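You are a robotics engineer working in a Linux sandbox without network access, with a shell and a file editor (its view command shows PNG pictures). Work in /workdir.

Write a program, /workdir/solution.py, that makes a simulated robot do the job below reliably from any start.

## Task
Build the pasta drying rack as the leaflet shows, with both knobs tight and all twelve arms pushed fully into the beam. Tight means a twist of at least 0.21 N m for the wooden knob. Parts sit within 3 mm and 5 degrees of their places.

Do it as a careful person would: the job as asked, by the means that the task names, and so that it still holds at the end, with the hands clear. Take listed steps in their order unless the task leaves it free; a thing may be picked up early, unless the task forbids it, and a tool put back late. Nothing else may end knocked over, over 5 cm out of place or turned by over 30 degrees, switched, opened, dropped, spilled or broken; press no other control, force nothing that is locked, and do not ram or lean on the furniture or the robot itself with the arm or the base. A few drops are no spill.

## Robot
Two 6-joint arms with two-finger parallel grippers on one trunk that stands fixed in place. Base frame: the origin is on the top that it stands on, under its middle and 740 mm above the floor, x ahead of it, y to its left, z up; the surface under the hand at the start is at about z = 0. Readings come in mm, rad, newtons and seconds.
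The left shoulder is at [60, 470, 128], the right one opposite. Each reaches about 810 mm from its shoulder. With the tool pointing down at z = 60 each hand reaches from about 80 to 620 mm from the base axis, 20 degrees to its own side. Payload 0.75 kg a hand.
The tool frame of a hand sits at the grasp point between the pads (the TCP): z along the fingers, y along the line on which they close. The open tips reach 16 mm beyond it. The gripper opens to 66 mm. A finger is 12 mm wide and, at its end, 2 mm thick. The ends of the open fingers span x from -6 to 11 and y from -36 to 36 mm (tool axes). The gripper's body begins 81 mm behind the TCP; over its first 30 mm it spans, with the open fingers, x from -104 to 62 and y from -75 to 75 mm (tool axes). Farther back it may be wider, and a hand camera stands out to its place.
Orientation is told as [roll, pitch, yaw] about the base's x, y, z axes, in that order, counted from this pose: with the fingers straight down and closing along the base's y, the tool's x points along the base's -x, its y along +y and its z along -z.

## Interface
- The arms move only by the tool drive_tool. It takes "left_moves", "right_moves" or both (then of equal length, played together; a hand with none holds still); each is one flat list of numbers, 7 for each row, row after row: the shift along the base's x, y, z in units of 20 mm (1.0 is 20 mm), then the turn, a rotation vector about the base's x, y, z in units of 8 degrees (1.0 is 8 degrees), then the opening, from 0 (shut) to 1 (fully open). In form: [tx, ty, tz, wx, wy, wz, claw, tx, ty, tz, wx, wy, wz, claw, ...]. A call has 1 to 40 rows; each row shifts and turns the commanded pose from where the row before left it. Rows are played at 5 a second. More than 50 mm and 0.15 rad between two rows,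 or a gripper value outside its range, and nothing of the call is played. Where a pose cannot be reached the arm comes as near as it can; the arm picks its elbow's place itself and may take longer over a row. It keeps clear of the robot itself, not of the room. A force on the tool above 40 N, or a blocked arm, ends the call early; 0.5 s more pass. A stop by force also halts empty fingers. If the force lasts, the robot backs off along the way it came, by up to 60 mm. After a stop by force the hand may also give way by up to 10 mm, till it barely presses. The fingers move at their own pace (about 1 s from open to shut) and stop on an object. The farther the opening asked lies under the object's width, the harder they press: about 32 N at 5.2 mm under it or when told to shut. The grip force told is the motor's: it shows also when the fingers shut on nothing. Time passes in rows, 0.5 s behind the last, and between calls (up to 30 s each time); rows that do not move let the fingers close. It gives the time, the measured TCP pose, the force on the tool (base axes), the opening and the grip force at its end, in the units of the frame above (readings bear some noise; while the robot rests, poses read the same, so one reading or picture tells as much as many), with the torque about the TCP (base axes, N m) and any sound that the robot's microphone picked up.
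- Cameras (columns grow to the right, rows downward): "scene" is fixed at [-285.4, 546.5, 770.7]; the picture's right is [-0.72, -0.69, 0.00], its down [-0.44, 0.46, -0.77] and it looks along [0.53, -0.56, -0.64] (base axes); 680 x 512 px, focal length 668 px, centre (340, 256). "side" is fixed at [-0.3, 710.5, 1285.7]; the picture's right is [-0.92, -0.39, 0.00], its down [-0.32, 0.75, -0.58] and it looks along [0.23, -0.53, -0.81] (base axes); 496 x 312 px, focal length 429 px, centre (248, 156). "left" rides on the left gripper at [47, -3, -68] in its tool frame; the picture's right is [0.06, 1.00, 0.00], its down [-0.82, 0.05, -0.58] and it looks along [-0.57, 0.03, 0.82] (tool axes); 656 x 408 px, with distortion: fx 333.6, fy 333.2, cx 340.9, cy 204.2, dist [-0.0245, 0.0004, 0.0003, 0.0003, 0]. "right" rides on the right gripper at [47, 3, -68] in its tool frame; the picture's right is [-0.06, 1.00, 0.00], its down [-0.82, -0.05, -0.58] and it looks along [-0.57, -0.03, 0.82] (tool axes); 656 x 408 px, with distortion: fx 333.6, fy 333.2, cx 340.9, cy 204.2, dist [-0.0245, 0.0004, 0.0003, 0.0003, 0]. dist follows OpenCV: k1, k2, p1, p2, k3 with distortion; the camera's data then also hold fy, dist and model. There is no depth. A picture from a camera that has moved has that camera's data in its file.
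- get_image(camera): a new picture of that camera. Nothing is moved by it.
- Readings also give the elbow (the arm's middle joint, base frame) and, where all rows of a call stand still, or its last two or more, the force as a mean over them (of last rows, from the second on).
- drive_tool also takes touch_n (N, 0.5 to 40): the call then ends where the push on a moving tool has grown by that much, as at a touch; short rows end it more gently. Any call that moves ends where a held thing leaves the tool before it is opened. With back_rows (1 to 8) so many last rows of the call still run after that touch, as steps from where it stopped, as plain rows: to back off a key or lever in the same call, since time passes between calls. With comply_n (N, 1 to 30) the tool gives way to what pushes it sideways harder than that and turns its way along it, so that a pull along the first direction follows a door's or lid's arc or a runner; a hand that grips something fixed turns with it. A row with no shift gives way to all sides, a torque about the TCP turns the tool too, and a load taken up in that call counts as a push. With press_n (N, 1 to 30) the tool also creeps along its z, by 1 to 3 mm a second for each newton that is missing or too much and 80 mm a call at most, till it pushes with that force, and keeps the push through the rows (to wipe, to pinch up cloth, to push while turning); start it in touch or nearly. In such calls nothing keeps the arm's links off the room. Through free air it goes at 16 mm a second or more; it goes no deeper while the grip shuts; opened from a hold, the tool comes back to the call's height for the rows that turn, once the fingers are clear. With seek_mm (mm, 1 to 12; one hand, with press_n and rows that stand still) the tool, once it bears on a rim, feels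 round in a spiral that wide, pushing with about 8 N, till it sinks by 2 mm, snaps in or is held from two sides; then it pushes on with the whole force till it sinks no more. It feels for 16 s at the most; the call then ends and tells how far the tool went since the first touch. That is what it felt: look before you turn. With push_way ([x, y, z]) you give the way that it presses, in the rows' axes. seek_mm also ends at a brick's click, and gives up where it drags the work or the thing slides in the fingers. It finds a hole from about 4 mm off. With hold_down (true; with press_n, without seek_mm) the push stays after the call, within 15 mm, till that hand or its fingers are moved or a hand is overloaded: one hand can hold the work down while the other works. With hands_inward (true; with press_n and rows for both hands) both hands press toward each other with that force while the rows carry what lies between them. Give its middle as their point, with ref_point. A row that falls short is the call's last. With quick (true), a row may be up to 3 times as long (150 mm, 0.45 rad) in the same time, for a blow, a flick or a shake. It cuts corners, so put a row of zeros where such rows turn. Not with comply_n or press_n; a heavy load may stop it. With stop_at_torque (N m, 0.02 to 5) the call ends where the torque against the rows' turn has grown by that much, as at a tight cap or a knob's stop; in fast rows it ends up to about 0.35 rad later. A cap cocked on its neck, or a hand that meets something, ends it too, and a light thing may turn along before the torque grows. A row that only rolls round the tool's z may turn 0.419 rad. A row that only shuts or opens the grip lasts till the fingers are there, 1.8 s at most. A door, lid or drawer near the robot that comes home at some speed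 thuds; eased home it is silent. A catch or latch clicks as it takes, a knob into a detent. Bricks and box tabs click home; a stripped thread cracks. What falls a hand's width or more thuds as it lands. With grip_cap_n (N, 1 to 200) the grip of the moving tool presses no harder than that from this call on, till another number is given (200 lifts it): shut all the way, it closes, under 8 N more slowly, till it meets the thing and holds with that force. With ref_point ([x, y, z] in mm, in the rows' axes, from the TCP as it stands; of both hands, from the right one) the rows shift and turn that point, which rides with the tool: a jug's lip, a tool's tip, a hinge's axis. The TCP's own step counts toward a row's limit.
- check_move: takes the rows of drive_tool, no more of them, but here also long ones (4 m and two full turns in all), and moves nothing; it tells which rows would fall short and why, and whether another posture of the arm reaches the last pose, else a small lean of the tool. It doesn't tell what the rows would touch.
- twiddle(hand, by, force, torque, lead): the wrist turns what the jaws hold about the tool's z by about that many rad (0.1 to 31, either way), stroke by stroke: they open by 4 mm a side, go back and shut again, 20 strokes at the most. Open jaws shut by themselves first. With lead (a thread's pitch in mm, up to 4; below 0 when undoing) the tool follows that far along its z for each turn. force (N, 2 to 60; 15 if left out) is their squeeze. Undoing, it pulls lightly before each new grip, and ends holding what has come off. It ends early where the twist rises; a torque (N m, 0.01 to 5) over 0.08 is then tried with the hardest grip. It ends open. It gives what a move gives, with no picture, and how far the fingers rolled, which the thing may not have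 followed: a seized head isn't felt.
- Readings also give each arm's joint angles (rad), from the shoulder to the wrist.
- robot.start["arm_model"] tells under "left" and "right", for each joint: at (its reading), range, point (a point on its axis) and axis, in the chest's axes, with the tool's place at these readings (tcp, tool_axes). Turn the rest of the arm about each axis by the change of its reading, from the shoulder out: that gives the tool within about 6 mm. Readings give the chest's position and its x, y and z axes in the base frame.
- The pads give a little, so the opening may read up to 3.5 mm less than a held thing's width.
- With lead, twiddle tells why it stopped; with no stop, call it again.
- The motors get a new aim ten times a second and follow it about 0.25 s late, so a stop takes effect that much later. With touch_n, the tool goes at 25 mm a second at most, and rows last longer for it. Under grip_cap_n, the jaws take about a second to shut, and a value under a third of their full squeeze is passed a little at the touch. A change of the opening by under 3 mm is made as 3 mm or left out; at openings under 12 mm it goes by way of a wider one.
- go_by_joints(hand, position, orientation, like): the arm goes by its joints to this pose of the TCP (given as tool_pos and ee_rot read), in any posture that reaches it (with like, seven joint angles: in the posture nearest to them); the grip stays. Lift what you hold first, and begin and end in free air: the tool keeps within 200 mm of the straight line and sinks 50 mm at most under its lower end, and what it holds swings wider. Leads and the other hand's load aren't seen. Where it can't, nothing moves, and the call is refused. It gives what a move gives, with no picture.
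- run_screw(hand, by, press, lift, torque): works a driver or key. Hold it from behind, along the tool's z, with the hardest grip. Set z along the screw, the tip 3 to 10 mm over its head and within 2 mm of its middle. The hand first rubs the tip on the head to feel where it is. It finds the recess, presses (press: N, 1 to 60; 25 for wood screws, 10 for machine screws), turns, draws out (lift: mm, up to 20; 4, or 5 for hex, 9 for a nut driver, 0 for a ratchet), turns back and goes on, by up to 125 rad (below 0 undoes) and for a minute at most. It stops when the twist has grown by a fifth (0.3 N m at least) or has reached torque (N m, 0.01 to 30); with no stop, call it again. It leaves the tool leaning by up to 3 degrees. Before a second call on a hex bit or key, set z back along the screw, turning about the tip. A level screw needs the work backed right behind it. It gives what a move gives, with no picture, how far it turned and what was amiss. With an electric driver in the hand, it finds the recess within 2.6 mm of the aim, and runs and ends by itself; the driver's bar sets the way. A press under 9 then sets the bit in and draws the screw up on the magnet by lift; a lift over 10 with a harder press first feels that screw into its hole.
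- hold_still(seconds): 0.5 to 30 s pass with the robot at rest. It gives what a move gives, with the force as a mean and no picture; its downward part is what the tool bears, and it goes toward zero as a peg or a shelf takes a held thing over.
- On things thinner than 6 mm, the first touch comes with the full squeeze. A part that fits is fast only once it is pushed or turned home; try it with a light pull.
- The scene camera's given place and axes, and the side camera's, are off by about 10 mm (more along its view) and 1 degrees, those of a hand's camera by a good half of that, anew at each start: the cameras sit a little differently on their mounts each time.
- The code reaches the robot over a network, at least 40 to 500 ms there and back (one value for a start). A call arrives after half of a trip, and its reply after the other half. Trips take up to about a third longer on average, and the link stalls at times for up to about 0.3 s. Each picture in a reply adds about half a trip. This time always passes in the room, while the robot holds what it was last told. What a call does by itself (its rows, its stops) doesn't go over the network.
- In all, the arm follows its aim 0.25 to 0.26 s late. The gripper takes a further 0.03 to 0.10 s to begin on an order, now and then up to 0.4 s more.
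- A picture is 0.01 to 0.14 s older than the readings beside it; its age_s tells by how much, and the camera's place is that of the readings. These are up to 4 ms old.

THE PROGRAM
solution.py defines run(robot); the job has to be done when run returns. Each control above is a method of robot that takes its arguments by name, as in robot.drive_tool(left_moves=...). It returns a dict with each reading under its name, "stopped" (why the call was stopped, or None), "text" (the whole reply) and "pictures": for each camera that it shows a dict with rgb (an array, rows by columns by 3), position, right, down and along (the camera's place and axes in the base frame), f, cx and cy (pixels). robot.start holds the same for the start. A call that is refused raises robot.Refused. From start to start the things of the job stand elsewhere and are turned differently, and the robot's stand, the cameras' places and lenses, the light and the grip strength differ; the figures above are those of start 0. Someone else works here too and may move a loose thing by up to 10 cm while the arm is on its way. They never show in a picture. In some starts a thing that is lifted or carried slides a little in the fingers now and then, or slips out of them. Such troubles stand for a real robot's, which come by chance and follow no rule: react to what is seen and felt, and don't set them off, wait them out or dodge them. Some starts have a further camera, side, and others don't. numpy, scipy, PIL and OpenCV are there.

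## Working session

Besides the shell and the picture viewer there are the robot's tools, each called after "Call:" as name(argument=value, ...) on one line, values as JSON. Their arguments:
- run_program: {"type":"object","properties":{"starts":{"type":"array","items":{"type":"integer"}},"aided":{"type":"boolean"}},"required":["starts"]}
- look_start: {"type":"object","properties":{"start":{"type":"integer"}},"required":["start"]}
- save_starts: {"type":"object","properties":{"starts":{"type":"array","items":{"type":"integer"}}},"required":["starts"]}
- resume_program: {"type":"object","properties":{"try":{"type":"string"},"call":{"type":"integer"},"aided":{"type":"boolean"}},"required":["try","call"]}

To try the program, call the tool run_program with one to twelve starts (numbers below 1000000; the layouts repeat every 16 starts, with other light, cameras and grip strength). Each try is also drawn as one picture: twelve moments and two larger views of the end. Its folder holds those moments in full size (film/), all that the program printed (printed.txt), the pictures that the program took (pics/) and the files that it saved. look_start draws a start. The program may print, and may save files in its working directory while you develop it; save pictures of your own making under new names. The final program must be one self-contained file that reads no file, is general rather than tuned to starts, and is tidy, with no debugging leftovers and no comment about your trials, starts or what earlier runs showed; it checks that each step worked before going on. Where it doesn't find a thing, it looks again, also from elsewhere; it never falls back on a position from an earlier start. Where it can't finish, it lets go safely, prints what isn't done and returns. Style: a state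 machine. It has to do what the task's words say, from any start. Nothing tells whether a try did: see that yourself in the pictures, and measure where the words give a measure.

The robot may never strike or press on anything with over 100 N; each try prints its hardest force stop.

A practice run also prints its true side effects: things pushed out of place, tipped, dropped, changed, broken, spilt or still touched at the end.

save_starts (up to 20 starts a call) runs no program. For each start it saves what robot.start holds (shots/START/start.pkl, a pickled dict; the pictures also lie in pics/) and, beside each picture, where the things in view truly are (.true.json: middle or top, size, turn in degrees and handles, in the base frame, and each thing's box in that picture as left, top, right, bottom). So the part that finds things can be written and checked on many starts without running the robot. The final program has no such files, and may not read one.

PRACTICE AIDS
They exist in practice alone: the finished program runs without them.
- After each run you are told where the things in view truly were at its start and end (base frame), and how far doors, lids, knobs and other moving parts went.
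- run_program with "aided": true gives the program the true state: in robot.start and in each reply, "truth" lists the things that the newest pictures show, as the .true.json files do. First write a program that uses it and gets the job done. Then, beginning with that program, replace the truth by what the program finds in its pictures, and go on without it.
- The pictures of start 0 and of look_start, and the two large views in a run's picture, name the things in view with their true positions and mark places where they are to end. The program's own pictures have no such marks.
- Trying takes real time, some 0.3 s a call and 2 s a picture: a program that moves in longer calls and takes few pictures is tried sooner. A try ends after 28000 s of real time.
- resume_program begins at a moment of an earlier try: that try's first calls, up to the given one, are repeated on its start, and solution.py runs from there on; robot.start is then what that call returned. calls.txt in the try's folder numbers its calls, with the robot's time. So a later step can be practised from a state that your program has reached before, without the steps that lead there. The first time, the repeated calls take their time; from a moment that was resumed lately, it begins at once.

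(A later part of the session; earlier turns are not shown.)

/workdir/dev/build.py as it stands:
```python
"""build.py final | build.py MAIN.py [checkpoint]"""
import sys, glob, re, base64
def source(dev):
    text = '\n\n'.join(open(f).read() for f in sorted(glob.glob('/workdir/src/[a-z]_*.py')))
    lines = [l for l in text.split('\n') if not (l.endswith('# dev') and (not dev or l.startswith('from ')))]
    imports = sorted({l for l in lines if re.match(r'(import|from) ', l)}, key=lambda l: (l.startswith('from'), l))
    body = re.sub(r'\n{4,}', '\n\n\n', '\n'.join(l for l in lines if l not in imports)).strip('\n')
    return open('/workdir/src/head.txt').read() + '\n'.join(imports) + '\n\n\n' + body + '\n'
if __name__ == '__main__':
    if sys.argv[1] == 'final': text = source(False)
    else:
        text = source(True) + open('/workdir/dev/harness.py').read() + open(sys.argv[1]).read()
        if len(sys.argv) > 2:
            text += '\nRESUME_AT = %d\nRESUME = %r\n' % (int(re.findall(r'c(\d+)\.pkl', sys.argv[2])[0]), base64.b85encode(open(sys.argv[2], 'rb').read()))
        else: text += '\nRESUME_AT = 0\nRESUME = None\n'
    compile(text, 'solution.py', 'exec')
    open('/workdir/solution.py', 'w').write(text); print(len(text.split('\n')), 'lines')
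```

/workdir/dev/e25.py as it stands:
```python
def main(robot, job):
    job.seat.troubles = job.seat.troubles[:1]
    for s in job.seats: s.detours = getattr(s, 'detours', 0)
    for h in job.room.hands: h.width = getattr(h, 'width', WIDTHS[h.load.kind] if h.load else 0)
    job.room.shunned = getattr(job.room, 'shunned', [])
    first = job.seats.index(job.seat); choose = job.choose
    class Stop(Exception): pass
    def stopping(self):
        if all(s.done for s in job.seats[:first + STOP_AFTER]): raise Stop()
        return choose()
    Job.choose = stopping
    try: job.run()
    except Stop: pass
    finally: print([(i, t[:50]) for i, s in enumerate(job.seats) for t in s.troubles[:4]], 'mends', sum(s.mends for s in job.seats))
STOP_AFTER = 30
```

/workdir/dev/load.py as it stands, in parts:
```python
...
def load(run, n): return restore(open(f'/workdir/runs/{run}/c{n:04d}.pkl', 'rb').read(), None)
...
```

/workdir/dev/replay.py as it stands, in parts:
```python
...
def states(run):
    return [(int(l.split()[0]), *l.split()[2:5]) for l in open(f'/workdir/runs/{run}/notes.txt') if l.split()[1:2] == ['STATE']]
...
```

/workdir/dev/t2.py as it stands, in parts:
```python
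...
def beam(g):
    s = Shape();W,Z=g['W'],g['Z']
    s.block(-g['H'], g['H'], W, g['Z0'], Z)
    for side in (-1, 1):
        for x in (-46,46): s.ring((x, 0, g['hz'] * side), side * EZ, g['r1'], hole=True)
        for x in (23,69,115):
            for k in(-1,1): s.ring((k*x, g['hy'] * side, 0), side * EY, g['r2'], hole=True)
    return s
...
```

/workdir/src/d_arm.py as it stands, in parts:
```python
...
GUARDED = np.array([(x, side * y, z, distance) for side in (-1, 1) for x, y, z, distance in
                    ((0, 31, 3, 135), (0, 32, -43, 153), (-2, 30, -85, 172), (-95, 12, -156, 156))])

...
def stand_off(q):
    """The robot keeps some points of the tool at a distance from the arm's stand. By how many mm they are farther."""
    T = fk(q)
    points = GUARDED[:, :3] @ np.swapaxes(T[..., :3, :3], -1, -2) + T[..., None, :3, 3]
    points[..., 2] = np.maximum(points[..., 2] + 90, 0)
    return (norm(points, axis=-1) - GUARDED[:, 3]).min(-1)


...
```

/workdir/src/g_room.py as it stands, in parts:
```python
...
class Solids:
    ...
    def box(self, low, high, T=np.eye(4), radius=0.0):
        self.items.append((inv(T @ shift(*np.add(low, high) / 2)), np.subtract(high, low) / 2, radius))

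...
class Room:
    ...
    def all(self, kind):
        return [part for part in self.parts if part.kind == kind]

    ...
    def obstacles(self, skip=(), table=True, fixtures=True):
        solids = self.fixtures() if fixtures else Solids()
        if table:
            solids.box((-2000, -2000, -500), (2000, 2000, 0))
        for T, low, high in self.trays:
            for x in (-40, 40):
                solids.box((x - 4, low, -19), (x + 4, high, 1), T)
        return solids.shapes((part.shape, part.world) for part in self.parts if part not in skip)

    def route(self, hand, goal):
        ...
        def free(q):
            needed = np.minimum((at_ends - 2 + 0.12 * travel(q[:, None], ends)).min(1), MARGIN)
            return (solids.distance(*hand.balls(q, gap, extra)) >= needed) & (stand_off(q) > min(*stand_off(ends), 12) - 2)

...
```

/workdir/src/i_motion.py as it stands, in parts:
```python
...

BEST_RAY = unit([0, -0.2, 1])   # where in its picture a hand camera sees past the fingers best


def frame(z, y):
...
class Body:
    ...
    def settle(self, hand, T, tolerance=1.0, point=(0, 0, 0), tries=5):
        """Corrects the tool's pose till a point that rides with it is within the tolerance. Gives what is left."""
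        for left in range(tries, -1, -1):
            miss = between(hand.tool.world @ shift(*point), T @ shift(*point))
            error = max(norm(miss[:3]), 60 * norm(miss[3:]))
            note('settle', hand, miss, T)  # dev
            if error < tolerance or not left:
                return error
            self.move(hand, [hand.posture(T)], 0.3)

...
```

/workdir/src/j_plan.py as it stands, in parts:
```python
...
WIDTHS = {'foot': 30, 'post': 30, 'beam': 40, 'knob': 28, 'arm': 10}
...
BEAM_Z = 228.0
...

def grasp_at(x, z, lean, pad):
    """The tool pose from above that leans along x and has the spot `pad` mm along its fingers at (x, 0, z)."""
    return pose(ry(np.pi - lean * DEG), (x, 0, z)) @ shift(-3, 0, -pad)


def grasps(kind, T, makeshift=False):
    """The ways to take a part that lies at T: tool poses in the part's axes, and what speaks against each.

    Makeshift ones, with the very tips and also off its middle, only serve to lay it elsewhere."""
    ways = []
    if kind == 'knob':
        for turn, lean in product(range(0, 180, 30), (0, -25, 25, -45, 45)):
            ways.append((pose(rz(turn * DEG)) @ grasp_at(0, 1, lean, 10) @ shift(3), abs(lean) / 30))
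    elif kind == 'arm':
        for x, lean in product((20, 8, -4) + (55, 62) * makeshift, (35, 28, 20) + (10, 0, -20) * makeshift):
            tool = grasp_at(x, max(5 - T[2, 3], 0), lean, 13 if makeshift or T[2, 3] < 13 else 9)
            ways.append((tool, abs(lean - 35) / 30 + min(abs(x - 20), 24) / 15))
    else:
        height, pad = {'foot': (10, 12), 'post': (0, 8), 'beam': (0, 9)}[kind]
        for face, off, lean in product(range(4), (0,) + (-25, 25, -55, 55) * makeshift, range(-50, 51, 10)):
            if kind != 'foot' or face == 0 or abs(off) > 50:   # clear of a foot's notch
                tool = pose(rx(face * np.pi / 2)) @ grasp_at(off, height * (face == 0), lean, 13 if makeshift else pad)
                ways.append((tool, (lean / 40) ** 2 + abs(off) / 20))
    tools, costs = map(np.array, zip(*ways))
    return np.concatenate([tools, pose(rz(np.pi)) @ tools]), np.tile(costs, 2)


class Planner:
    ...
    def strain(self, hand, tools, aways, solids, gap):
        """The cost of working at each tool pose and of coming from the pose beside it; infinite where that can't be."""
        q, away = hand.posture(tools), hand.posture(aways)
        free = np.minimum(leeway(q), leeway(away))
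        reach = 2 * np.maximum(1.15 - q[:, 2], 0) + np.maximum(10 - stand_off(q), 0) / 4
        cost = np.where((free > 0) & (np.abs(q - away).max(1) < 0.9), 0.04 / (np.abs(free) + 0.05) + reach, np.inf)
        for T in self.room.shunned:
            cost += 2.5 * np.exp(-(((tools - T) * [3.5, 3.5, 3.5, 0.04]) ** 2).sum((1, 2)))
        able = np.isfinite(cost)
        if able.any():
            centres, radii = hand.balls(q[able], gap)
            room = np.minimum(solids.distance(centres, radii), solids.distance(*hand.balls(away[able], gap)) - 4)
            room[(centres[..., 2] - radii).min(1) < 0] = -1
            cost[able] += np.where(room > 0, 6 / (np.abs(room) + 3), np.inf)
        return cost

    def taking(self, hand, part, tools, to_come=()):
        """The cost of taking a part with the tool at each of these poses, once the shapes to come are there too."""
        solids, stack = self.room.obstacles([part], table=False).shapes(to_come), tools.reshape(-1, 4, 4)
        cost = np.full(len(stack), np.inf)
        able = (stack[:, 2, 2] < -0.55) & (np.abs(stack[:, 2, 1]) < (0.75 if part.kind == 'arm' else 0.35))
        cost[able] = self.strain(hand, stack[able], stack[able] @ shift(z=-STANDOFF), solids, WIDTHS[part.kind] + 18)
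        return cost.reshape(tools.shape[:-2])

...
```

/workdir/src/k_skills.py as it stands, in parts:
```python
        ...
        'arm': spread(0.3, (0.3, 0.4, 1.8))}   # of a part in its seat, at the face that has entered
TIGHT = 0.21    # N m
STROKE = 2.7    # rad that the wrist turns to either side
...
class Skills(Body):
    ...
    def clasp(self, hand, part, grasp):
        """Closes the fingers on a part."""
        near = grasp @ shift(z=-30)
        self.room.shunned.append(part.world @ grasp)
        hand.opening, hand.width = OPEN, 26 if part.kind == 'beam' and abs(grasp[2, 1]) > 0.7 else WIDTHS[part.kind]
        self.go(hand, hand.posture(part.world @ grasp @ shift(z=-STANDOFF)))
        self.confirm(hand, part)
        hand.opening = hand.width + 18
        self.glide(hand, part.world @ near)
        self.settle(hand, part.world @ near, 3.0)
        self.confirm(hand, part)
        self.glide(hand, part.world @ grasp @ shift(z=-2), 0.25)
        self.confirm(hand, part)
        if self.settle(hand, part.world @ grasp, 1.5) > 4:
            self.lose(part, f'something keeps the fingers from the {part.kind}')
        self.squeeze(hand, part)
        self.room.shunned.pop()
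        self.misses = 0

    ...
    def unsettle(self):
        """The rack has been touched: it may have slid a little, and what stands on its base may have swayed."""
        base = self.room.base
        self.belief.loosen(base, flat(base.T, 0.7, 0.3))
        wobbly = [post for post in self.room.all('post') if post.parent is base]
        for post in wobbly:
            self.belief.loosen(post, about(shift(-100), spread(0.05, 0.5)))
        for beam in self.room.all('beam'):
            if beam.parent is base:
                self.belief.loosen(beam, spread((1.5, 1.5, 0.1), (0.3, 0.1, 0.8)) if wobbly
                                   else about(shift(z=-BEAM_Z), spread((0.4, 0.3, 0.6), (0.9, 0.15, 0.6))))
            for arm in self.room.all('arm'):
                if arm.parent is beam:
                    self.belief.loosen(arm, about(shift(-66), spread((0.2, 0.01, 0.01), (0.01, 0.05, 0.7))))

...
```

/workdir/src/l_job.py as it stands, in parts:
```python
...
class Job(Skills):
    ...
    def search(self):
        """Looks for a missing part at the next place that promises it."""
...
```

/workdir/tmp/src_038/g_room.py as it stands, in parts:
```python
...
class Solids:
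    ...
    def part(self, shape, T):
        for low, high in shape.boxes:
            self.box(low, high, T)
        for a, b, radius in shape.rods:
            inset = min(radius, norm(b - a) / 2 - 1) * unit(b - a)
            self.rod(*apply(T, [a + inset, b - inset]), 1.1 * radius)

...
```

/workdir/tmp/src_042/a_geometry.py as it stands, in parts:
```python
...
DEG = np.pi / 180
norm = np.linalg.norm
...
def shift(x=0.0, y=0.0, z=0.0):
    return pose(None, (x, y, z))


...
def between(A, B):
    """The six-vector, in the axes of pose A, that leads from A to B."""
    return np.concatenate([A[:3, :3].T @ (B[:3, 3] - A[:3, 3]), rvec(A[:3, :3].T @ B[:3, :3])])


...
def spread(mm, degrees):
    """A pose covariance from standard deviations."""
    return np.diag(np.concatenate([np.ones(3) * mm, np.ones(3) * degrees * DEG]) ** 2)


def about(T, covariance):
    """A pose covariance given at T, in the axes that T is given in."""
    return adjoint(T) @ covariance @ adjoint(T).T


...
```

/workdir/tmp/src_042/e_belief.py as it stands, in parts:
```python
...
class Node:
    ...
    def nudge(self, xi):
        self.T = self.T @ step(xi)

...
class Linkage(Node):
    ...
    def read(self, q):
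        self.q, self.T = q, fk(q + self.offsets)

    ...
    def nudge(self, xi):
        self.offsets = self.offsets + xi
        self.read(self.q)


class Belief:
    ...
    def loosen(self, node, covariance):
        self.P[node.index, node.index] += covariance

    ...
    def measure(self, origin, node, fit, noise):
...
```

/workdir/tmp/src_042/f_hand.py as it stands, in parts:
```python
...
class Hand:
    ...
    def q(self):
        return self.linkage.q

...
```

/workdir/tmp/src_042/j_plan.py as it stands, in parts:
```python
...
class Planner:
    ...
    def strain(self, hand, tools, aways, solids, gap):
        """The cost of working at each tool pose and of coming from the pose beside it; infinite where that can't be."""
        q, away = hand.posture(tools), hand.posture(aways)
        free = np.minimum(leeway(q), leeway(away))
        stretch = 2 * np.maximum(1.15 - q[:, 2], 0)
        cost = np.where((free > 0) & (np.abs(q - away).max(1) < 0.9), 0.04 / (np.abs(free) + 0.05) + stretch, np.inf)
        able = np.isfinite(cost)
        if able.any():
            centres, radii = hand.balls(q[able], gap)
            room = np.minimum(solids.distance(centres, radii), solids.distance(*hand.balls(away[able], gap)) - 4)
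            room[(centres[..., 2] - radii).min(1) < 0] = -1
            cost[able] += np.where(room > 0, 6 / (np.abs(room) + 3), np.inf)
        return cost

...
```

```bash
cd /workdir && python3 - <<'EOF'
def sub(f, a, b):
    s = open('src/' + f).read(); assert s.count(a) == 1, (s.count(a), a); open('src/' + f, 'w').write(s.replace(a, b))
sub('d_arm.py', "((0, 31, 3, 142), (0, 32, -43, 160), (-2, 30, -85, 179), (-95, 12, -156, 163))", "((0, 31, 3, 135), (0, 32, -43, 153), (-2, 30, -85, 172), (-95, 12, -156, 156))")
sub('g_room.py', "min(*stand_off(ends), 5) - 2", "min(*stand_off(ends), 12) - 2")
sub('j_plan.py', "        stretch = 2 * np.maximum(1.15 - q[:, 2], 0)\n", "        reach = 2 * np.maximum(1.15 - q[:, 2], 0) + np.maximum(10 - stand_off(q), 0) / 4\n")
sub('j_plan.py', "+ stretch, np.inf)", "+ reach, np.inf)")
EOF
python3 dev/t48.py; grep -n "STATE\|TROUBLE" runs/042_start40/notes.txt | awk '$NF>=17 || /TROUBLE/' | head -24 | cut -c1-110; ls runs/042_start40/c09*.pkl runs/042_start40/c10*.pkl | tr '\n' ' '
```

```text
042_start43 [ 219. -558.   19.] -642.0 direct 2.2 (0.1s) cant -22 x 18 lean 27 so 9 aside 3.2 (4.0s) cant -22 x 16 lean 27 so 10
042_start42 [ 202. -569.   19.] -680.0 direct 2.4 (0.1s) cant 22 x -19 lean -20 so 12 aside 3.5 (3.9s) cant 22 x -18 lean -20 so 13
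042_start40 [ 204. -537.   19.] -640.0 direct 4.0 (0.0s) cant 37 x -18 lean -27 so 7 aside 4.8 (3.9s) cant 37 x -16 lean -27 so 8
042_start40 [ 194. -537.   19.] -640.0 direct 6.3 (0.0s) cant 44 x -18 lean -27 so 2 aside 7.0 (3.7s) cant 44 x -16 lean -27 so 3
042_start40 [ 184. -537.   19.] -640.0 direct inf (0.0s) aside inf (2.9s)
042_start39 [ 233. -478.   19.] -668.0 direct 2.3 (0.1s) cant 22 x 19 lean 20 so 15 aside 3.3 (3.8s) cant 15 x 18 lean 20 so 9
042_start33 [ 237. -504.   19.] -630.0 direct 1.9 (0.1s) cant 22 x -17 lean -35 so 13 aside 2.9 (4.1s) cant 22 x -15 lean -35 so 15
039_start31 [ 233. -512.   19.] -678.0 direct 2.0 (0.1s) cant -15 x 19 lean 20 so 9 aside 3.2 (3.9s) cant -22 x 16 lean 27 so 14
039_start30 [ 254. -507.   19.] -636.0 direct 1.2 (0.1s) cant 7 x -17 lean -35 so 16 aside 2.3 (4.0s) cant 7 x -15 lean -35 so 18
245:42 TROUBLE the foot is not where it was
584:142 TROUBLE no free way for the right arm
659:165 TROUBLE no free way for the right arm
3409:960 STATE fetch arm 17
3434:970 STATE insert arm 17
3563:994 STATE fasten arm 17
3568:997 STATE check arm 17
3581:1000 STATE choose arm 17
3582:1000 TROUBLE no hand can take the arm
3583:1000 STATE recover arm 18
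3600:1003 STATE choose arm 18
3601:1003 STATE search arm 18
3609:1005 STATE choose arm 18
3610:1005 TROUBLE no hand can take the arm
3611:1005 STATE recover arm 18
3628:1008 STATE choose arm 18
3629:1008 STATE search arm 18
3639:1011 STATE choose arm 18
3640:1011 STATE search arm 18
3649:1013 STATE choose arm 18
3650:1013 TROUBLE no hand can take the arm
3651:1013 STATE recover arm 18
3663:1016 STATE choose arm 18
3664:1016 STATE search arm 18
runs/042_start40/c0914.pkl runs/042_start40/c0917.pkl runs/042_start40/c0920.pkl runs/042_start40/c0930.pkl runs/042_start40/c0954.pkl runs/042_start40/c0957.pkl runs/042_start40/c0960.pkl runs/042_start40/c0970.pkl runs/042_start40/c0994.pkl runs/042_start40/c0997.pkl runs/042_start40/c1000.pkl runs/042_start40/c1003.pkl runs/042_start40/c1005.pkl runs/042_start40/c1008.pkl runs/042_start40/c1011.pkl runs/042_start40/c1013.pkl runs/042_start40/c1016.pkl runs/042_start40/c1019.pkl runs/042_start40/c1022.pkl runs/042_start40/c1024.pkl runs/042_start40/c1027.pkl runs/042_start40/c1030.pkl runs/042_start40/c1033.pkl runs/042_start40/c1036.pkl runs/042_start40/c1040.pkl runs/042_start40/c1043.pkl 
```

```bash
cd /workdir && python3 dev/build.py dev/e25.py runs/042_start40/c0997.pkl && cat dev/m.py
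```

```text
2556 lines
def main(robot, job):
    job = job or Job(robot)
    try: job.run()
    finally: print([(i, t[:50]) for i, s in enumerate(job.seats) for t in s.troubles[:2]], 'mends', sum(s.mends for s in job.seats))
```

Call:
resume_program(try="042_start40", call=997)

```text
start 40: the program ran to its end; ended at 1672 s after 61 calls; force stops 1, the hardest at 44 N; side effects: none; picture: runs/045_start40/film.png
truly, at the start (base frame, mm): rack base middle [202.0, -143.0, 15.0], turned -98.0 degrees; cross foot middle [399.0, -144.0, 15.0], turned -109.0 degrees; rack post middle [329.0, -2.0, 15.0], turned -90.0 degrees; cross foot middle [381.0, -386.0, 15.0], turned -22.0 degrees; rack post middle [315.0, -271.0, 15.0], turned -89.0 degrees; rack beam middle [287.0, 68.0, 13.0], turned 97.0 degrees; drying arm middle [169.0, 235.0, 19.0], turned -85.0 degrees; drying arm middle [209.0, 238.0, 19.0], turned -85.0 degrees; drying arm middle [249.0, 241.0, 19.0], turned -85.0 degrees; drying arm middle [288.0, 245.0, 19.0], turned -85.0 degrees; drying arm middle [328.0, 248.0, 19.0], turned -85.0 degrees; drying arm middle [368.0, 252.0, 19.0], turned -85.0 degrees; drying arm middle [202.0, -530.0, 19.0], turned -94.0 degrees; drying arm middle [242.0, -533.0, 19.0], turned -94.0 degrees; drying arm middle [282.0, -535.0, 19.0], turned -94.0 degrees; drying arm middle [322.0, -538.0, 19.0], turned -94.0 degrees
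truly, at the end (base frame, mm): rack base middle [229.0, -81.0, 15.0], turned -86.0 degrees; cross foot middle [124.0, -89.0, 15.0], turned -86.0 degrees; rack post middle [275.0, -78.0, 139.0], turned -176.0 degrees; cross foot middle [334.0, -74.0, 15.0], turned 94.0 degrees; rack post middle [183.0, -85.0, 139.0], turned -87.0 degrees; rack beam middle [229.0, -82.0, 243.0], turned -86.0 degrees; drying arm middle [339.0, 4.0, 239.0], turned -87.0 degrees; drying arm middle [293.0, 0.0, 239.0], turned -86.0 degrees; drying arm middle [246.0, -3.0, 239.0], turned -86.0 degrees; drying arm middle [200.0, -7.0, 239.0], turned 94.0 degrees; drying arm middle [155.0, -10.0, 239.0], turned 94.0 degrees; drying arm middle [109.0, -14.0, 239.0], turned 94.0 degrees; drying arm middle [350.0, -150.0, 239.0], turned 95.0 degrees; drying arm middle [303.0, -154.0, 239.0], turned 94.0 degrees; drying arm middle [259.0, -157.0, 239.0], turned 95.0 degrees; drying arm middle [212.0, -161.0, 239.0], turned 95.0 degrees
[(0, 'the foot is not where it was'), (2, 'no free way for the right arm'), (2, 'no free way for the right arm'), (18, 'stopped in row 1 (right hand): the force on the to')] mends 0
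calls 1058 real 112 s, cpu 10 s
```

```bash
cd /workdir; grep -v "residual" runs/045_start40/notes.txt | cut -c1-170 | head -70; ls runs/045_start40/*.jpg | head -20
```

```text
997 STATE check arm 17
998 drive_tool {'left_moves': 14} t1589.0 p[311.3, 535.1, 311.6] F[7.2, 1.9, 5.1] M[0.04, -0.35, -0.03] gap66.0 
999 drive_tool {'right_moves': 18} t1593.4 p[307.6, -197.7, 356.1] F[-7.9, -5.8, -9.4] M[0.17, -0.21, -0.12] gap66.0 
1000 picture right
1000   follow right beam 24 n108 s0.97 p1.00 e1.00 ok  [-1.2 -4.6 -0.6 | 1.0 -0.0 0.6] chi 3
1000   follow right arm 17 n111 s0.95 p0.97 e1.00 ok  [-0.6 -0.8 -0.4 | 0.0 0.2 -0.5] chi 3
1000   follow right arm 15 n96 s0.98 p0.99 e1.00 ok  [-0.4 -0.3 -0.5 | 0.1 0.0 -0.7] chi 5
1000   follow right post 28 n39 s1.00 p1.00 e1.00 ok  [0.1 0.6 0.0 | 0.0 0.0 -0.3] chi 1
1000   follow right arm 26 n33 s1.00 p1.00 e9.00 ok  [0.1 0.6 -0.1 | -0.0 -0.0 0.2] chi 1
1000   follow right arm 16 n41 s0.98 p1.00 e1.00 ok  [-0.2 -0.7 0.1 | 0.0 -0.0 -0.6] chi 3
1000 CHECK arm True [-0.0 -0.2 -0.1 | -0.0 0.1 -0.5] short -0.0 +- 0.6 p0.97 e1.00
1000 STATE choose arm 17
1000 STATE fetch arm 18
1001 drive_tool {'right_moves': 15} t1597.6 p[251.0, -519.6, 69.4] F[8.9, 1.4, -3.6] M[0.03, 0.28, -0.12] gap66.0 
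1002 picture right
1002   follow right arm 29 n77 s0.98 p0.97 e1.00 ok  [0.0 -0.4 -0.1 | -0.0 0.0 0.0] chi 2
1003 drive_tool {'right_moves': 5} t1599.5 p[225.3, -533.1, 43.7] F[0.6, 0.3, 4.7] M[-0.03, 0.31, -0.14] gap27.9 
1003   settle right [0.6 -1.9 0.4 | -0.0 0.0 0.0]
1004 picture right
1004   follow right arm 29 n79 s1.00 p1.00 e1.00 ok  [0.1 -0.4 0.1 | 0.0 -0.0 0.0] chi 2
1005 drive_tool {'right_moves': 5} t1601.3 p[208.4, -546.9, 29.0] F[4.0, 2.4, 13.1] M[-0.03, 0.25, -0.11] gap27.0 
1006 picture right
1006   follow right arm 29 n72 s1.00 p1.00 e1.00 ok  [0.1 -0.2 0.1 | 0.0 -0.1 0.1] chi 1
1006   settle right [-1.7 -0.7 -3.5 | 0.2 -0.2 -0.5]
1007 drive_tool {'right_moves': 1} t1602.3 p[208.3, -547.1, 28.1] F[3.2, 3.7, 26.2] M[0.17, -0.09, -0.04] gap26.0 
1007   settle right [-1.9 -0.3 -2.6 | 0.4 -0.2 -0.6]
1008 drive_tool {'right_moves': 1} t1603.1 p[208.3, -547.2, 26.8] F[7.4, 6.5, 32.4] M[-0.16, 0.2, 0.12] gap25.4 
1008   settle right [-1.9 -0.1 -1.2 | 0.4 0.2 -0.5]
1009 drive_tool {'right_moves': 1} t1603.8 p[208.2, -547.4, 26.6] F[12.2, 6.9, 35.1] M[-0.15, 0.18, 0.06] gap24.8 
1009   settle right [-1.8 0.2 -1.2 | 0.4 0.2 -0.4]
1010 drive_tool {'right_moves': 1} t1604.6 p[207.8, -548.0, 26.4] F[12.5, 6.9, 37.7] M[-0.19, 0.08, 0.2] gap24.8 
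1010   settle right [-1.4 0.7 -1.1 | 0.0 0.1 -0.3]
1011 drive_tool {'right_moves': 1} t1605.5 p[207.0, -548.3, 27.5] F[1.9, 1.5, 4.6] M[0.12, -0.21, -0.01] gap26.7 stops so far: 1, the hardest at 44 N / stopped in row 1 (
1011 TROUBLE stopped in row 1 (right hand): the force on the tool passed its limit at 44 N (the readings are from after the stop); the commanded pose is now the measured 
1011 STATE recover arm 18
1012 drive_tool {'right_moves': 1} t1606.8 p[206.8, -548.3, 27.6] F[3.8, 1.1, 3.2] M[0.06, -0.07, 0.0] gap27.3 stops so far: 1, the hardest at 44 N
1013 drive_tool {'right_moves': 7} t1608.8 p[236.7, -528.9, 54.2] F[0.1, -1.0, -7.7] M[0.05, -0.29, 0.11] gap27.9 stops so far: 1, the hardest at 44 N
1014 drive_tool {'right_moves': 16} t1612.5 p[318.9, -443.5, 309.9] F[2.5, 0.5, -4.8] M[-0.09, -0.32, -0.01] gap27.9 stops so far: 1, the hardest at 44 N
1015 drive_tool {'right_moves': 15} t1616.4 p[283.2, -181.4, 290.7] F[-7.0, -5.0, -3.1] M[-0.23, 0.15, 0.25] gap65.7 stops so far: 1, the hardest at 44 N
1016 picture right
1016   follow right base 10 n120 s0.96 p0.98 e0.97 ok WIDER [-3.1 -6.4 -0.5 | -0.1 0.0 -11.4] chi 8
1016   follow right beam 24 n128 s0.84 p0.86 e1.00 NO  [0.4 7.7 -0.7 | -1.1 -0.0 10.0] chi 54
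1016   follow right arm 17 n125 s0.87 p0.90 e0.00 ok  [-7.7 14.0 -0.5 | -0.3 -0.1 9.8] chi 18
1016   follow right post 28 n70 s0.71 p0.67 e1.00 NO  [1.9 2.6 0.4 | 3.7 0.1 -2.2] chi 32
1016   follow right arm 15 n140 s0.86 p0.85 e0.00 ok  [4.4 8.3 -1.9 | -0.2 1.5 6.1] chi 25
1016   follow right foot 13 n46 s1.00 p1.00 e1.00 ok  [2.2 0.5 -0.0 | 0.0 0.1 -1.0] chi 6
1016   follow right foot 30 n32 s0.99 p1.00 e1.00 ok  [0.7 0.3 -0.1 | -0.0 0.0 0.0] chi 2
1016   follow right post 11 n52 s0.57 p0.42 e1.00 NO  [0.3 4.5 -1.1 | -1.7 -0.2 -0.2] chi 18
1016   follow right arm 19 n68 s1.00 p1.00 e9.00 ok  [0.1 1.7 -0.1 | 0.0 -0.1 1.3] chi 2
1016   follow right arm 16 n50 s0.93 p0.86 e9.00 ok  [0.6 1.7 -0.2 | -0.0 0.1 1.1] chi 5
1016   follow right arm 18 n28 s1.00 p1.00 e9.00 ok  [-0.0 0.6 0.8 | -0.1 -0.0 0.5] chi 4
1016 STATE choose arm 18
1016 STATE fetch arm 18
1017 drive_tool {'right_moves': 13} t1620.4 p[238.8, -526.7, 81.5] F[3.3, 0.9, 2.4] M[0.02, 0.27, -0.12] gap65.7 stops so far: 1, the hardest at 44 N
1018 picture right
1018   follow right arm 29 n82 s1.00 p1.00 e1.00 ok WIDER [1.6 -7.3 1.5 | -0.0 0.9 0.7] chi 3
1019 drive_tool {'right_moves': 4} t1622.0 p[226.9, -538.5, 54.5] F[0.7, 0.9, 4.6] M[0.02, 0.31, -0.14] gap27.9 stops so far: 1, the hardest at 44 N
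1019   settle right [-0.1 0.8 -1.7 | 0.1 -0.3 -0.0]
1020 picture right
1020   follow right arm 29 n77 s1.00 p1.00 e1.00 ok  [0.1 -0.2 0.0 | 0.0 -0.2 -0.2] chi 1
1021 drive_tool {'right_moves': 5} t1623.9 p[213.1, -547.0, 30.3] F[1.4, 1.4, 5.1] M[-0.01, 0.27, -0.13] gap27.9 stops so far: 1, the hardest at 44 N
1022 picture right
1022   follow right arm 29 n78 s1.00 p1.00 e1.00 ok  [-0.9 0.6 -0.5 | -0.0 -0.3 -0.1] chi 2
1022   settle right [-1.6 -1.6 -2.4 | 0.4 0.4 -0.3]
1023 drive_tool {'right_moves': 1} t1624.9 p[212.5, -548.3, 28.6] F[3.4, 1.5, 8.0] M[-0.02, 0.22, -0.12] gap27.6 stops so far: 1, the hardest at 44 N
1023   settle right [-1.0 -0.2 -0.6 | 0.0 0.1 -0.4]
1024 drive_tool {'right_moves': 1} t1626.1 p[211.2, -548.8, 27.2] F[0.5, 0.3, 5.1] M[0.1, -0.02, -0.09] gap8.4 stops so far: 1, the hardest at 44 N
1025 drive_tool {'right_moves': 6} t1627.8 p[211.9, -548.7, 87.1] F[1.3, 0.3, -7.6] M[-0.03, -0.31, 0.1] gap8.4 stops so far: 1, the hardest at 44 N
1025 STATE insert arm 18
1026 drive_tool {'right_moves': 27} t1634.1 p[349.8, -186.5, 261.2] F[-6.7, -4.4, -3.2] M[-0.24, 0.2, 0.2] gap8.4 stops so far: 1, the hardest at 44 N
runs/045_start40/v1000_right.jpg
runs/045_start40/v1002_right.jpg
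runs/045_start40/v1004_right.jpg
runs/045_start40/v1006_right.jpg
runs/045_start40/v1016_right.jpg
runs/045_start40/v1018_right.jpg
runs/045_start40/v1020_right.jpg
runs/045_start40/v1022_right.jpg
runs/045_start40/v1028_left.jpg
runs/045_start40/v1029_right.jpg
runs/045_start40/v1031_left.jpg
runs/045_start40/v1032_right.jpg
runs/045_start40/v1039_left.jpg
runs/045_start40/v1040_right.jpg
runs/045_start40/v1042_left.jpg
runs/045_start40/v1043_right.jpg
runs/045_start40/v1045_left.jpg
runs/045_start40/v1046_right.jpg
runs/045_start40/v1048_left.jpg
runs/045_start40/v1049_right.jpg
```

```bash
cd /workdir && cat > dev/t50.py <<'EOF'
from up import *
for n in range(32, 44):
    run = '042_start%d' % n; out = []
    for s in states(run):
        if s[1] == 'check' and s[2] == 'arm':
            job = load(run, s[0]); beam, = job.room.all('beam'); d = between(beam.seat.T, beam.T)
            out.append('%d:%.0f/%.0f' % (s[0], norm(d[:3]), d[5] / DEG))
    print(run, *out[:12])
EOF
python3 dev/t50.py; cat src/e_belief.py; sed -n 15,203p src/h_sight.py
```

```text
042_start32 626:11/2 664:7/1 705:9/1 746:5/1 785:10/-1 824:8/-3 868:12/0 912:7/-1 967:10/-0 1010:6/0 1052:6/1 1094:6/0
042_start33 676:8/1 720:6/0 764:5/0 807:6/-1 847:7/-2 890:4/-2 933:8/-0 972:7/0 1023:6/-0 1063:7/-2 1105:8/-2
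042_start34 629:8/-0 670:4/-0 712:8/-0 755:5/-2 796:6/-1 838:8/-0 883:2/2 925:4/1 968:10/0 1012:5/2 1052:4/2 1090:4/-0
042_start35
042_start36 536:6/-1 580:8/-1 650:7/-1 689:5/-1 763:6/-1 816:7/-2 861:5/-2 909:6/0 957:6/2 1003:4/2 1064:6/-0 1110:7/-3
042_start37 626:8/1 666:7/1 709:10/0 751:8/1 790:8/-1 830:7/-3 873:1/-1 919:4/2 962:10/-1 1009:14/-5 1051:14/-5 1089:14/-8
042_start38 602:6/-0 645:8/-0 684:6/-1 730:9/1 769:9/0 814:7/-0 853:5/0 897:9/1 940:9/-0 980:6/0 1079:7/-0 1121:5/-0
042_start39 579:6/1 622:9/1 663:7/1 703:5/0 746:9/0 789:7/2 832:2/0 875:1/0 918:4/-3 960:9/0 1000:7/1 1042:6/-1
042_start40 586:8/0 630:7/-0 674:7/1 711:7/0 752:10/-1 792:10/-4 831:3/-2 875:2/-2 917:2/-6 957:4/-8 997:2/-12
042_start41 602:10/-0 643:7/-0 682:6/0 721:4/1 774:7/1 817:6/-0 875:4/-0 916:8/1 1114:8/-1 1158:5/-1 1197:7/-0 1236:6/1
042_start42 515:9/-1 558:5/-1 598:11/-2 657:11/1 699:7/1 773:8/-1 821:6/1 862:3/1 902:7/-0 950:2/-1
042_start43 568:10/0 615:9/0 659:5/0 704:6/-0 747:7/-0 876:6/-0 918:9/0 984:16/3 1025:8/-0 1071:8/-0 1115:10/-4
from d_arm import *  # dev


# ---------------------------------------------------------------- what is known of where things are

class Node:
    """An estimated pose, given in the axes of its parent (or of the base frame)."""

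    def __init__(self, T, parent=None):
        self.T, self.parent, self.index = T, parent, None

    def motion(self):
        return np.eye(6)

    def nudge(self, xi):
        self.T = self.T @ step(xi)

    @property
    def world(self):
        return self.T if self.parent is None else self.parent.world @ self.T

    @property
    def place(self):
        return self.world[:3, 3]


class Linkage(Node):
    """An arm from shoulder to tool. What is estimated is how far its joint readings are off."""

    def __init__(self, parent):
        super().__init__(np.eye(4), parent)
        self.q, self.offsets = np.zeros(6), np.zeros(6)

    def read(self, q):
        self.q, self.T = q, fk(q + self.offsets)

    def motion(self):
        return jacobian(self.q + self.offsets)

    def nudge(self, xi):
        self.offsets = self.offsets + xi
        self.read(self.q)


class Belief:
    """One Kalman filter over a tree of poses: arms, cameras and parts."""

    def __init__(self):
        self.nodes, self.P = [], np.zeros((0, 0))

    def add(self, node, covariance):
        node.index = slice(len(self.P), len(self.P) + 6)
        self.nodes.append(node)
        self.P = np.pad(self.P, (0, 6))
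        self.loosen(node, covariance)
        return node

    def loosen(self, node, covariance):
        self.P[node.index, node.index] += covariance

    def fade(self, node, keep, covariance):
        """Forgets part of what is known of a node, towards the given covariance."""
        self.P[node.index] *= keep
        self.P[:, node.index] *= keep
        self.loosen(node, (1 - keep ** 2) * covariance)

    def reset(self, node, T, covariance, parent=None):
        node.T, node.parent = T, parent
        self.fade(node, 0.0, covariance)

    def locate(self, node):
        """A node's pose in the base frame, and how it moves with the state."""
        if node is None:
            return np.eye(4), np.zeros((6, len(self.P)))
        T, J = self.locate(node.parent)
        J = adjoint(inv(node.T)) @ J
        J[:, node.index] += node.motion()
        return T @ node.T, J

    def relative(self, origin, node):
        (A, JA), (B, JB) = self.locate(origin), self.locate(node)
        T = inv(A) @ B
        return T, JB - adjoint(inv(T)) @ JA

    def predict(self, origin, node):
        T, J = self.relative(origin, node)
        return T, J @ self.P @ J.T

    def innovation(self, origin, node, fit, noise):
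        T, J = self.relative(origin, node)
        axes, rows = np.linalg.qr(fit.rows)
        H = rows @ J
        return H, axes.T @ fit.values - rows @ between(fit.T, T), np.eye(len(H)) + rows @ noise @ rows.T + H @ self.P @ H.T

    def surprise(self, origin, node, fit, noise):
        """The squared Mahalanobis distance of a measurement from what is expected."""
        _, miss, S = self.innovation(origin, node, fit, noise)
        return float(miss @ np.linalg.solve(S, miss))

    def measure(self, origin, node, fit, noise):
        H, miss, S = self.innovation(origin, node, fit, noise)
        gain = np.linalg.solve(S, H @ self.P).T
        change = gain @ miss
        self.P -= gain @ S @ gain.T
        self.P = (self.P + self.P.T) / 2 + np.diag((0.03 * change) ** 2)   # room for the error of linearising
        for each in self.nodes:
            each.nudge(change[each.index])


def turned(covariance, R):
    """A pose covariance given in outer axes, in those of a thing whose orientation is R."""
    A = adjoint(pose(R.T))
    return A @ covariance @ A.T
FINGER_MASK = np.array([(8.7, 0, 15.9), (8.7, 1.8, 15.9), (18, 22.5, -30.4), (18, 70, -30.4), (-23.5, 70, -44.4),
                        (-23.5, 6.1, -44.4), (-1.5, 0, 15.9)])
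FIT_NOISE = spread(0.15, 0.08)
CELL = 2.5   # mm, of the maps that show the table from above


def flat(T, mm, degrees):
    """The covariance, in its own axes, of a thing at T that may have slid and turned on the table."""
    return turned(spread((mm, mm, 0.01), (0.001, 0.001, degrees)), T[:3, :3])


def propped(T):
    """The covariance, in its own axes, of a long thing at T that may lie on or against something."""
    lift, tip = np.r_[7 * T[2, :3], 0, 0, 0], np.r_[0, 0, 0, 5 * DEG * np.cross(T[2, :3], EX)]
    return np.outer(lift, lift) + np.outer(tip, tip)


def lies(kind, T, tumbled):
    """The poses in which a part may lie at a place T of the table, and the freedom that it has in each."""
    if not tumbled:
        return [(T @ rest, 0.0) for rest in RESTS[kind][:2 if kind == 'post' else 1]]
    if kind in ('knob', 'base'):
        return [(T @ rest, 0.0) for rest in RESTS[kind]]
    return [(shift(z=up) @ T @ rest, propped(rest)) for rest in RESTS[kind] for up in (0, 20)]


class Sight(View):
    """A picture together with what is known of the room."""

    def __init__(self, room, name, picture):
        super().__init__(picture)
        self.room, self.belief, self.camera = room, room.belief, room.cameras[name]
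        self.name = name  # dev
        self.tones = None
        mask = np.zeros((self.h, self.w), np.uint8)
        back = inv(self.camera.world)
        balls = [(np.linspace((0, 0, 20), (-180, 0, 585), 30), np.r_[50, 45, 40, np.full(27, 30)])]
        for hand in room.hands:
            if hand.camera is self.camera:
                for side in (-1, 1):
                    corners = apply(inv(self.camera.T), (FINGER_MASK + (0, hand.gap / 2, 0)) * (1, side, 1))
                    cv2.fillPoly(mask, [np.round(self.project(corners)).astype(np.int32)], 1)
            else:
                (centres,), radii = hand.balls(hand.q[None], hand.gap)
                balls.append((centres, radii))
        for centres, radii in balls:
            for centre, radius in zip(apply(back, centres), radii):
                if centre[2] > radius:
                    across = unit(np.cross(centre, EX))
                    rim = [centre + 1.05 * radius * rmat(a * unit(centre)) @ across for a in np.arange(10) * np.pi / 5]
                    cv2.fillConvexPoly(mask, np.round(self.project(np.array(rim))).astype(np.int32), 1)
        self.hidden = cv2.dilate(mask, np.ones((7, 7))) > 0

    # -- following what is known

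    def screens(self, shape, T, part=None):
        """The other parts that may hide some of a shape at T."""
        camera = self.camera.world
        points = apply(T, outline_points(shape, inv(T)[:3, 3], self.f, 10.0)[0])
        backs = [(other.shape, inv(other.world) @ camera) for other in self.room.parts if other is not part]
        return [(other, back) for other, back in backs if blocked(other, back[:3, 3], apply(back, points), -6).any()]

    def share(self, shape, T, part=None):
        """How many points of the shape's outline show, and what share of all that is."""
        eye = inv(T)[:3, 3]
        whole = np.count_nonzero(~blocked(shape, eye, outline_points(shape, eye, self.f)[0]))
        count = Outline(self, shape, T).count and Outline(self, shape, T, self.screens(shape, T, part)).count
        return count, count / max(whole, 1)

    def follow(self, part, doubt=None):
        """Takes in where a known part shows. True if it is there, False if not, None if the picture can't tell.

        `doubt` is a node and a covariance: how that node may have moved since it was last seen."""
        T, J = self.belief.relative(self.camera, part)
        count, share = self.share(part.shape, T, part)
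        if count < 12 or (count < 24 and share < 0.5):
            return None
        covariance, screens = J @ self.belief.P @ J.T + 4 * FIT_NOISE, self.screens(part.shape, T, part)
        noise = self.noise(part.kind, T)
        fit = match(self, part.shape, T, covariance, screens)
        steady = fit.proven(0.5) and self.belief.surprise(self.camera, part, fit, noise) < 30
        wider = None  # dev
        if doubt is not None and (share > 0.25 or doubt[0].parent is not None):
            node, moved = doubt
            wider = match(self, part.shape, T, covariance + J[:, node.index] @ moved @ J[:, node.index].T, screens)
            if wider.proven(0.6) and (not steady or (wider.score > fit.score + 0.03
                                                     and self.belief.surprise(self.camera, part, wider, noise) > 25)):
                self.belief.loosen(node, moved)
                fit, steady = wider, True
        note('follow', self, part, fit, T, steady, fit is not None and doubt is not None and fit is wider)  # dev
        if steady:
            self.belief.measure(self.camera, part, fit, noise)
            part.fit = fit
        return steady or (False if share > 0.3 and not fit.proven(0.5) else None)

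    def noise(self, kind, T):
        """The errors that all edges of a fitted shape share."""
        ray = T[:3, :3].T @ T[:3, 3]
        blur = 0.3 * norm(ray) / self.f
        covariance, scale = FIT_NOISE + spread(blur, 0), (0.2 + blur) / SIZES.get(kind, [40])[0]
        if kind == 'leaflet':
            covariance = spread(3, 2)
        covariance[:3, :3] += np.outer(ray, ray) * scale ** 2
        return covariance

    def follow_all(self, parts):
        """Follows the parts, those that show best first."""
        back = inv(self.camera.world)
        ranked = sorted(parts, key=lambda part: -Outline(self, part.shape, back @ part.world).count)
        return {part: self.follow(part) for part in ranked}

    def follow_fingers(self, hand):
        """Takes in where the fingers show to their own camera."""
        hidden, self.hidden = self.hidden, np.zeros_like(self.hidden)
        T, covariance = self.belief.predict(hand.camera, hand.tool)
        fit = match(self, finger_shape(hand.gap), T, covariance + FIT_NOISE)
        self.hidden, self.maps = hidden, {}
        note('fingers', self, hand, fit, T)  # dev
        if fit.support > 0.7:
            self.belief.measure(hand.camera, hand.tool, fit, spread(0.3, 0.2))

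    # -- finding what is not known

    def from_above(self, image, x, y, z):
        """The image's values at points of the room, and whether each of them shows."""
        points = apply(inv(self.camera.world), np.stack(np.broadcast_arrays(x, y, z), -1))
        pixels = self.project(points).astype(np.float32)
        shown = self.shows(pixels.reshape(-1, 2), 1).reshape(pixels.shape[:-1]) & (points[..., 2] > 30)
        return cv2.remap(image, pixels, None, cv2.INTER_LINEAR), shown

    def tone(self):
        """Each pixel's lightness, warmth and yellowness, compared with the table's."""
        if self.tones is None:
            colours = cv2.GaussianBlur(self.smooth, (0, 0), 0.8) + 1
            samples, shown = self.from_above(colours, *np.mgrid[0:620:6, -600:330:6], 0)
            samples = samples[shown] if shown.sum() > 50 else colours[~self.hidden]
            redness = samples[:, 0] / samples[:, 1]
            relative = colours / np.median(samples[redness > 0.88 * np.percentile(redness, 70)], 0)
            light = relative.mean(2)
            self.tones = np.log(light), relative @ [1, 0, -1] / (light + 0.15), relative @ [-0.62, 1, -0.38] / (light + 0.15)
        return self.tones

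    def likeness(self, kind):
        """How much each pixel looks like the wood of this kind of part, from 0 to 1."""
        light, warmth, yellow = self.tone()
        if kind in DARK_KINDS:
            image = np.clip(-yellow / 0.045, -0.3, 1.2)
        else:
            image = (np.clip(yellow / 0.025, -0.5, 1.2) + np.clip(light / 0.45, -0.2, 1)) / 2
        return np.where((warmth > -0.3) & (np.abs(yellow) < 0.2), image, 0).astype(np.float32)

    def silhouette(self, shape, T):
        mask = np.zeros((self.h, self.w), np.uint8)
        points = apply(T, outline_points(shape, inv(T)[:3, 3], self.f)[0])
        points = points[points[:, 2] > 30]
        if len(points) > 2:
            cv2.fillConvexPoly(mask, cv2.convexHull(np.round(self.project(points)).astype(np.int32)), 1)
        return mask

    def unexplained(self, kind):
        """The likeness of all that is not a known thing."""
        image, back = self.likeness(kind), inv(self.camera.world)
        for part in self.room.parts + [self.room.leaflet] * (self.room.leaflet is not None):
            image[cv2.dilate(self.silhouette(part.shape, back @ part.world), np.ones((3, 3))) > 0] = 0
        return image

    def filled(self, kind, T, image):
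        """The share of a part at T that has the colour it should."""
        pixels = self.project(apply(T, SHAPES[kind].balls()[:, :3]))
        u, v = np.round(pixels[self.shows(pixels)]).astype(int).T
        return float((cv2.blur(image, (3, 3))[v, u] > 0.25).mean()) if len(u) else 0.0

    def runs_on(self, kind, T, image):
        """Whether the colour of an arm at T goes on past one of its ends: then it truly lies nearer."""
        pixels = self.project(apply(T, np.outer([-80, -66, 80, 66], EX)))
        values = cv2.remap(cv2.blur(image, (3, 3)), pixels[None].astype(np.float32), None, cv2.INTER_LINEAR)[0]
        return kind == 'arm' and any(values[::2] > np.maximum(0.7 * values[1::2], 0.25))

    def stands_out(self, kind, T, image):
        """Whether a part at T is as light and warm as its wood, and little round it has its colour too."""
        light, warmth, _ = self.tone()
        inside, warm = self.silhouette(SHAPES[kind], T), warmth > (-0.2 if kind in DARK_KINDS else -0.04)
        ring = (cv2.dilate(inside, np.ones((11, 11))) > cv2.dilate(inside, np.ones((7, 7)))) & ~self.hidden
        inside = (inside > 0) & ~self.hidden
        spill = (cv2.blur(image * warm, (3, 3))[ring] > 0.55 * np.median(image[inside])).mean()
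        lighter = np.median(light[inside]) - np.median(light[ring])
        self.stats = 'warm %.2f spill %.2f lighter %.2f' % (warm[inside].mean(), spill, lighter)  # dev
        return warm[inside].mean() > 0.5 and spill < (0.1 if kind == 'knob' else 0.25) and (kind in DARK_KINDS or lighter > 0)
```

```bash
cd /workdir && python3 - <<'EOF'
def sub(f, a, b, n=1):
    s = open('src/' + f).read(); assert s.count(a) == n, (s.count(a), a); open('src/' + f, 'w').write(s.replace(a, b))
sub('g_room.py', '''            for x in (-40, 40):
                solids.box((x - 4, low, -19), (x + 4, high, 1), T)
''', '''            for x0, x1, top in ((-44, -36, 1), (-36, 36, -14), (36, 44, 1)):
                solids.box((x0, low, -19), (x1, high, top), T)
''')
sub('j_plan.py', '''        for x, lean in product((20, 8, -4) + (55, 62) * makeshift, (35, 28, 20) + (10, 0, -20) * makeshift):
            tool = grasp_at(x, max(5 - T[2, 3], 0), lean, 13 if makeshift or T[2, 3] < 13 else 9)
            ways.append((tool, abs(lean - 35) / 30 + min(abs(x - 20), 24) / 15))
''', '''        pads = (13,) if makeshift or T[2, 3] < 13 else (9, 12)
        for x, lean, pad in product((20, 8, -4) + (55, 62) * makeshift, (35, 28, 20) + (10, 0, -20) * makeshift, pads):
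            cost = abs(lean - 35) / 30 + min(abs(x - 20), 24) / 15 + (pad - 9) / 6
            ways.append((grasp_at(x, max(5 - T[2, 3], 0), lean, pad), cost))
''')
sub('j_plan.py', '''def grasp_at(''', '''def jaws(width):
    """How wide the fingers stand before they close on something of this width."""
    return min(width + 18, 2.2 * width)


def grasp_at(''')
sub('j_plan.py', "solids, WIDTHS[part.kind] + 18)", "solids, jaws(WIDTHS[part.kind]))")
sub('k_skills.py', "hand.width + 18", "jaws(hand.width)", 2)
sub('i_motion.py', "if error < tolerance or not left:", "if error < tolerance or not left or norm(hand.force) > TOUCH:")
sub('i_motion.py', "sees past the fingers best\n", "sees past the fingers best\nTOUCH = 27.0                    # N, more than the joints' friction ever shows\n")
sub('e_belief.py', '''            each.nudge(change[each.index])
''', '''            each.nudge(change[each.index])

    def tether(self, node, T, covariance):
        """Takes in that a node cannot stray far from the pose T."""
        self.measure(node.parent, node, SimpleNamespace(T=T, rows=1000 * np.eye(6), values=np.zeros(6)), covariance)
''')
sub('e_belief.py', "from d_arm import *  # dev\n", "from d_arm import *  # dev\nfrom types import SimpleNamespace\n")
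sub('k_skills.py', '''                self.belief.loosen(beam, spread((1.5, 1.5, 0.1), (0.3, 0.1, 0.8)) if wobbly
                                   else about(shift(z=-BEAM_Z), spread((0.4, 0.3, 0.6), (0.9, 0.15, 0.6))))
''', '''                self.belief.loosen(beam, spread((1.5, 1.5, 0.1), (0.3, 0.1, 0.8)) if wobbly else SWAY)
                self.belief.tether(beam, beam.seat.T, 15 * SWAY + spread(4, 1))
''')
sub('k_skills.py', "TIGHT = 0.21 ", "SWAY = about(shift(z=-BEAM_Z), spread((0.4, 0.3, 0.6), (0.9, 0.15, 0.6)))   # of the beam, from one touch to the next\nTIGHT = 0.21 ")
EOF
python3 dev/t48.py; python3 - <<'EOF'
import re, glob, numpy as np
F = []
for f in glob.glob('runs/042_*/notes.txt'):
    L = open(f).read().split('\n'); last = None
    for l in L:
        m = re.search(r' F\[(.*?)\]', l)
        if m: last = np.linalg.norm(eval(m.group(1)))
        if ' settle ' in l: F.append(last)
print(len(F), np.percentile(F, [50, 90, 99, 99.9, 100]))
EOF
python3 dev/build.py dev/e25.py runs/042_start40/c0997.pkl
```

```text
042_start43 [ 219. -558.   19.] -642.0 direct 2.6 (0.1s) cant -15 x 19 lean 20 so 11 aside 4.9 (3.8s) cant -15 x 18 lean 20 so 13
042_start42 [ 202. -569.   19.] -680.0 direct 3.1 (0.1s) cant 22 x -19 lean -20 so 12 aside 5.1 (3.7s) cant 22 x -18 lean -20 so 13
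042_start40 [ 204. -537.   19.] -640.0 direct 4.9 (0.1s) cant 29 x -18 lean -20 so 6 aside 6.8 (3.7s) cant 37 x -18 lean -20 so 9
042_start40 [ 194. -537.   19.] -640.0 direct 7.3 (0.0s) cant 37 x -18 lean -20 so 0 aside 9.1 (3.5s) cant 37 x -18 lean -20 so 1
042_start40 [ 184. -537.   19.] -640.0 direct inf (0.0s) aside inf (2.8s)
042_start39 [ 233. -478.   19.] -668.0 direct 2.9 (0.1s) cant 15 x 18 lean 20 so 9 aside 4.8 (3.7s) cant 15 x 18 lean 20 so 9
042_start33 [ 237. -504.   19.] -630.0 direct 2.5 (0.1s) cant 15 x -19 lean -20 so 10 aside 4.5 (3.9s) cant 15 x -16 lean -27 so 9
039_start31 [ 233. -512.   19.] -678.0 direct 2.6 (0.2s) cant -15 x 19 lean 20 so 9 aside 4.8 (3.9s) cant -15 x 18 lean 20 so 11
039_start30 [ 254. -507.   19.] -636.0 direct 1.6 (0.1s) cant 7 x -17 lean -35 so 16 aside 3.8 (3.8s) cant 7 x -15 lean -35 so 18
1938 [ 5.92916339 16.04122332 22.32073674 31.97237797 38.0544347 ]
2569 lines
```

Call:
resume_program(try="042_start40", call=997)

```text
start 40: the program ran to its end; ended at 1647 s after 42 calls; force stops 0; side effects: none; picture: runs/046_start40/film.png
truly, at the start (base frame, mm): rack base middle [202.0, -143.0, 15.0], turned -98.0 degrees; cross foot middle [399.0, -144.0, 15.0], turned -109.0 degrees; rack post middle [329.0, -2.0, 15.0], turned -90.0 degrees; cross foot middle [381.0, -386.0, 15.0], turned -22.0 degrees; rack post middle [315.0, -271.0, 15.0], turned -89.0 degrees; rack beam middle [287.0, 68.0, 13.0], turned 97.0 degrees; drying arm middle [169.0, 235.0, 19.0], turned -85.0 degrees; drying arm middle [209.0, 238.0, 19.0], turned -85.0 degrees; drying arm middle [249.0, 241.0, 19.0], turned -85.0 degrees; drying arm middle [288.0, 245.0, 19.0], turned -85.0 degrees; drying arm middle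 [328.0, 248.0, 19.0], turned -85.0 degrees; drying arm middle [368.0, 252.0, 19.0], turned -85.0 degrees; drying arm middle [202.0, -530.0, 19.0], turned -94.0 degrees; drying arm middle [242.0, -533.0, 19.0], turned -94.0 degrees; drying arm middle [282.0, -535.0, 19.0], turned -94.0 degrees; drying arm middle [322.0, -538.0, 19.0], turned -94.0 degrees
truly, at the end (base frame, mm): rack base middle [229.0, -82.0, 15.0], turned -86.0 degrees; cross foot middle [124.0, -90.0, 15.0], turned -86.0 degrees; rack post middle [274.0, -78.0, 139.0], turned -176.0 degrees; cross foot middle [334.0, -74.0, 15.0], turned 94.0 degrees; rack post middle [183.0, -85.0, 139.0], turned -87.0 degrees; rack beam middle [229.0, -82.0, 243.0], turned -86.0 degrees; drying arm middle [339.0, 3.0, 239.0], turned -87.0 degrees; drying arm middle [293.0, 0.0, 239.0], turned -86.0 degrees; drying arm middle [246.0, -3.0, 239.0], turned -86.0 degrees; drying arm middle [200.0, -7.0, 239.0], turned 94.0 degrees; drying arm middle [155.0, -10.0, 239.0], turned 94.0 degrees; drying arm middle [109.0, -14.0, 239.0], turned 94.0 degrees; drying arm middle [349.0, -151.0, 239.0], turned 94.0 degrees; drying arm middle [303.0, -154.0, 239.0], turned 94.0 degrees; drying arm middle [258.0, -158.0, 239.0], turned 95.0 degrees; drying arm middle [212.0, -161.0, 239.0], turned 95.0 degrees
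[(0, 'the foot is not where it was'), (2, 'no free way for the right arm'), (2, 'no free way for the right arm')] mends 0
calls 1039 real 84 s, cpu 7 s
```

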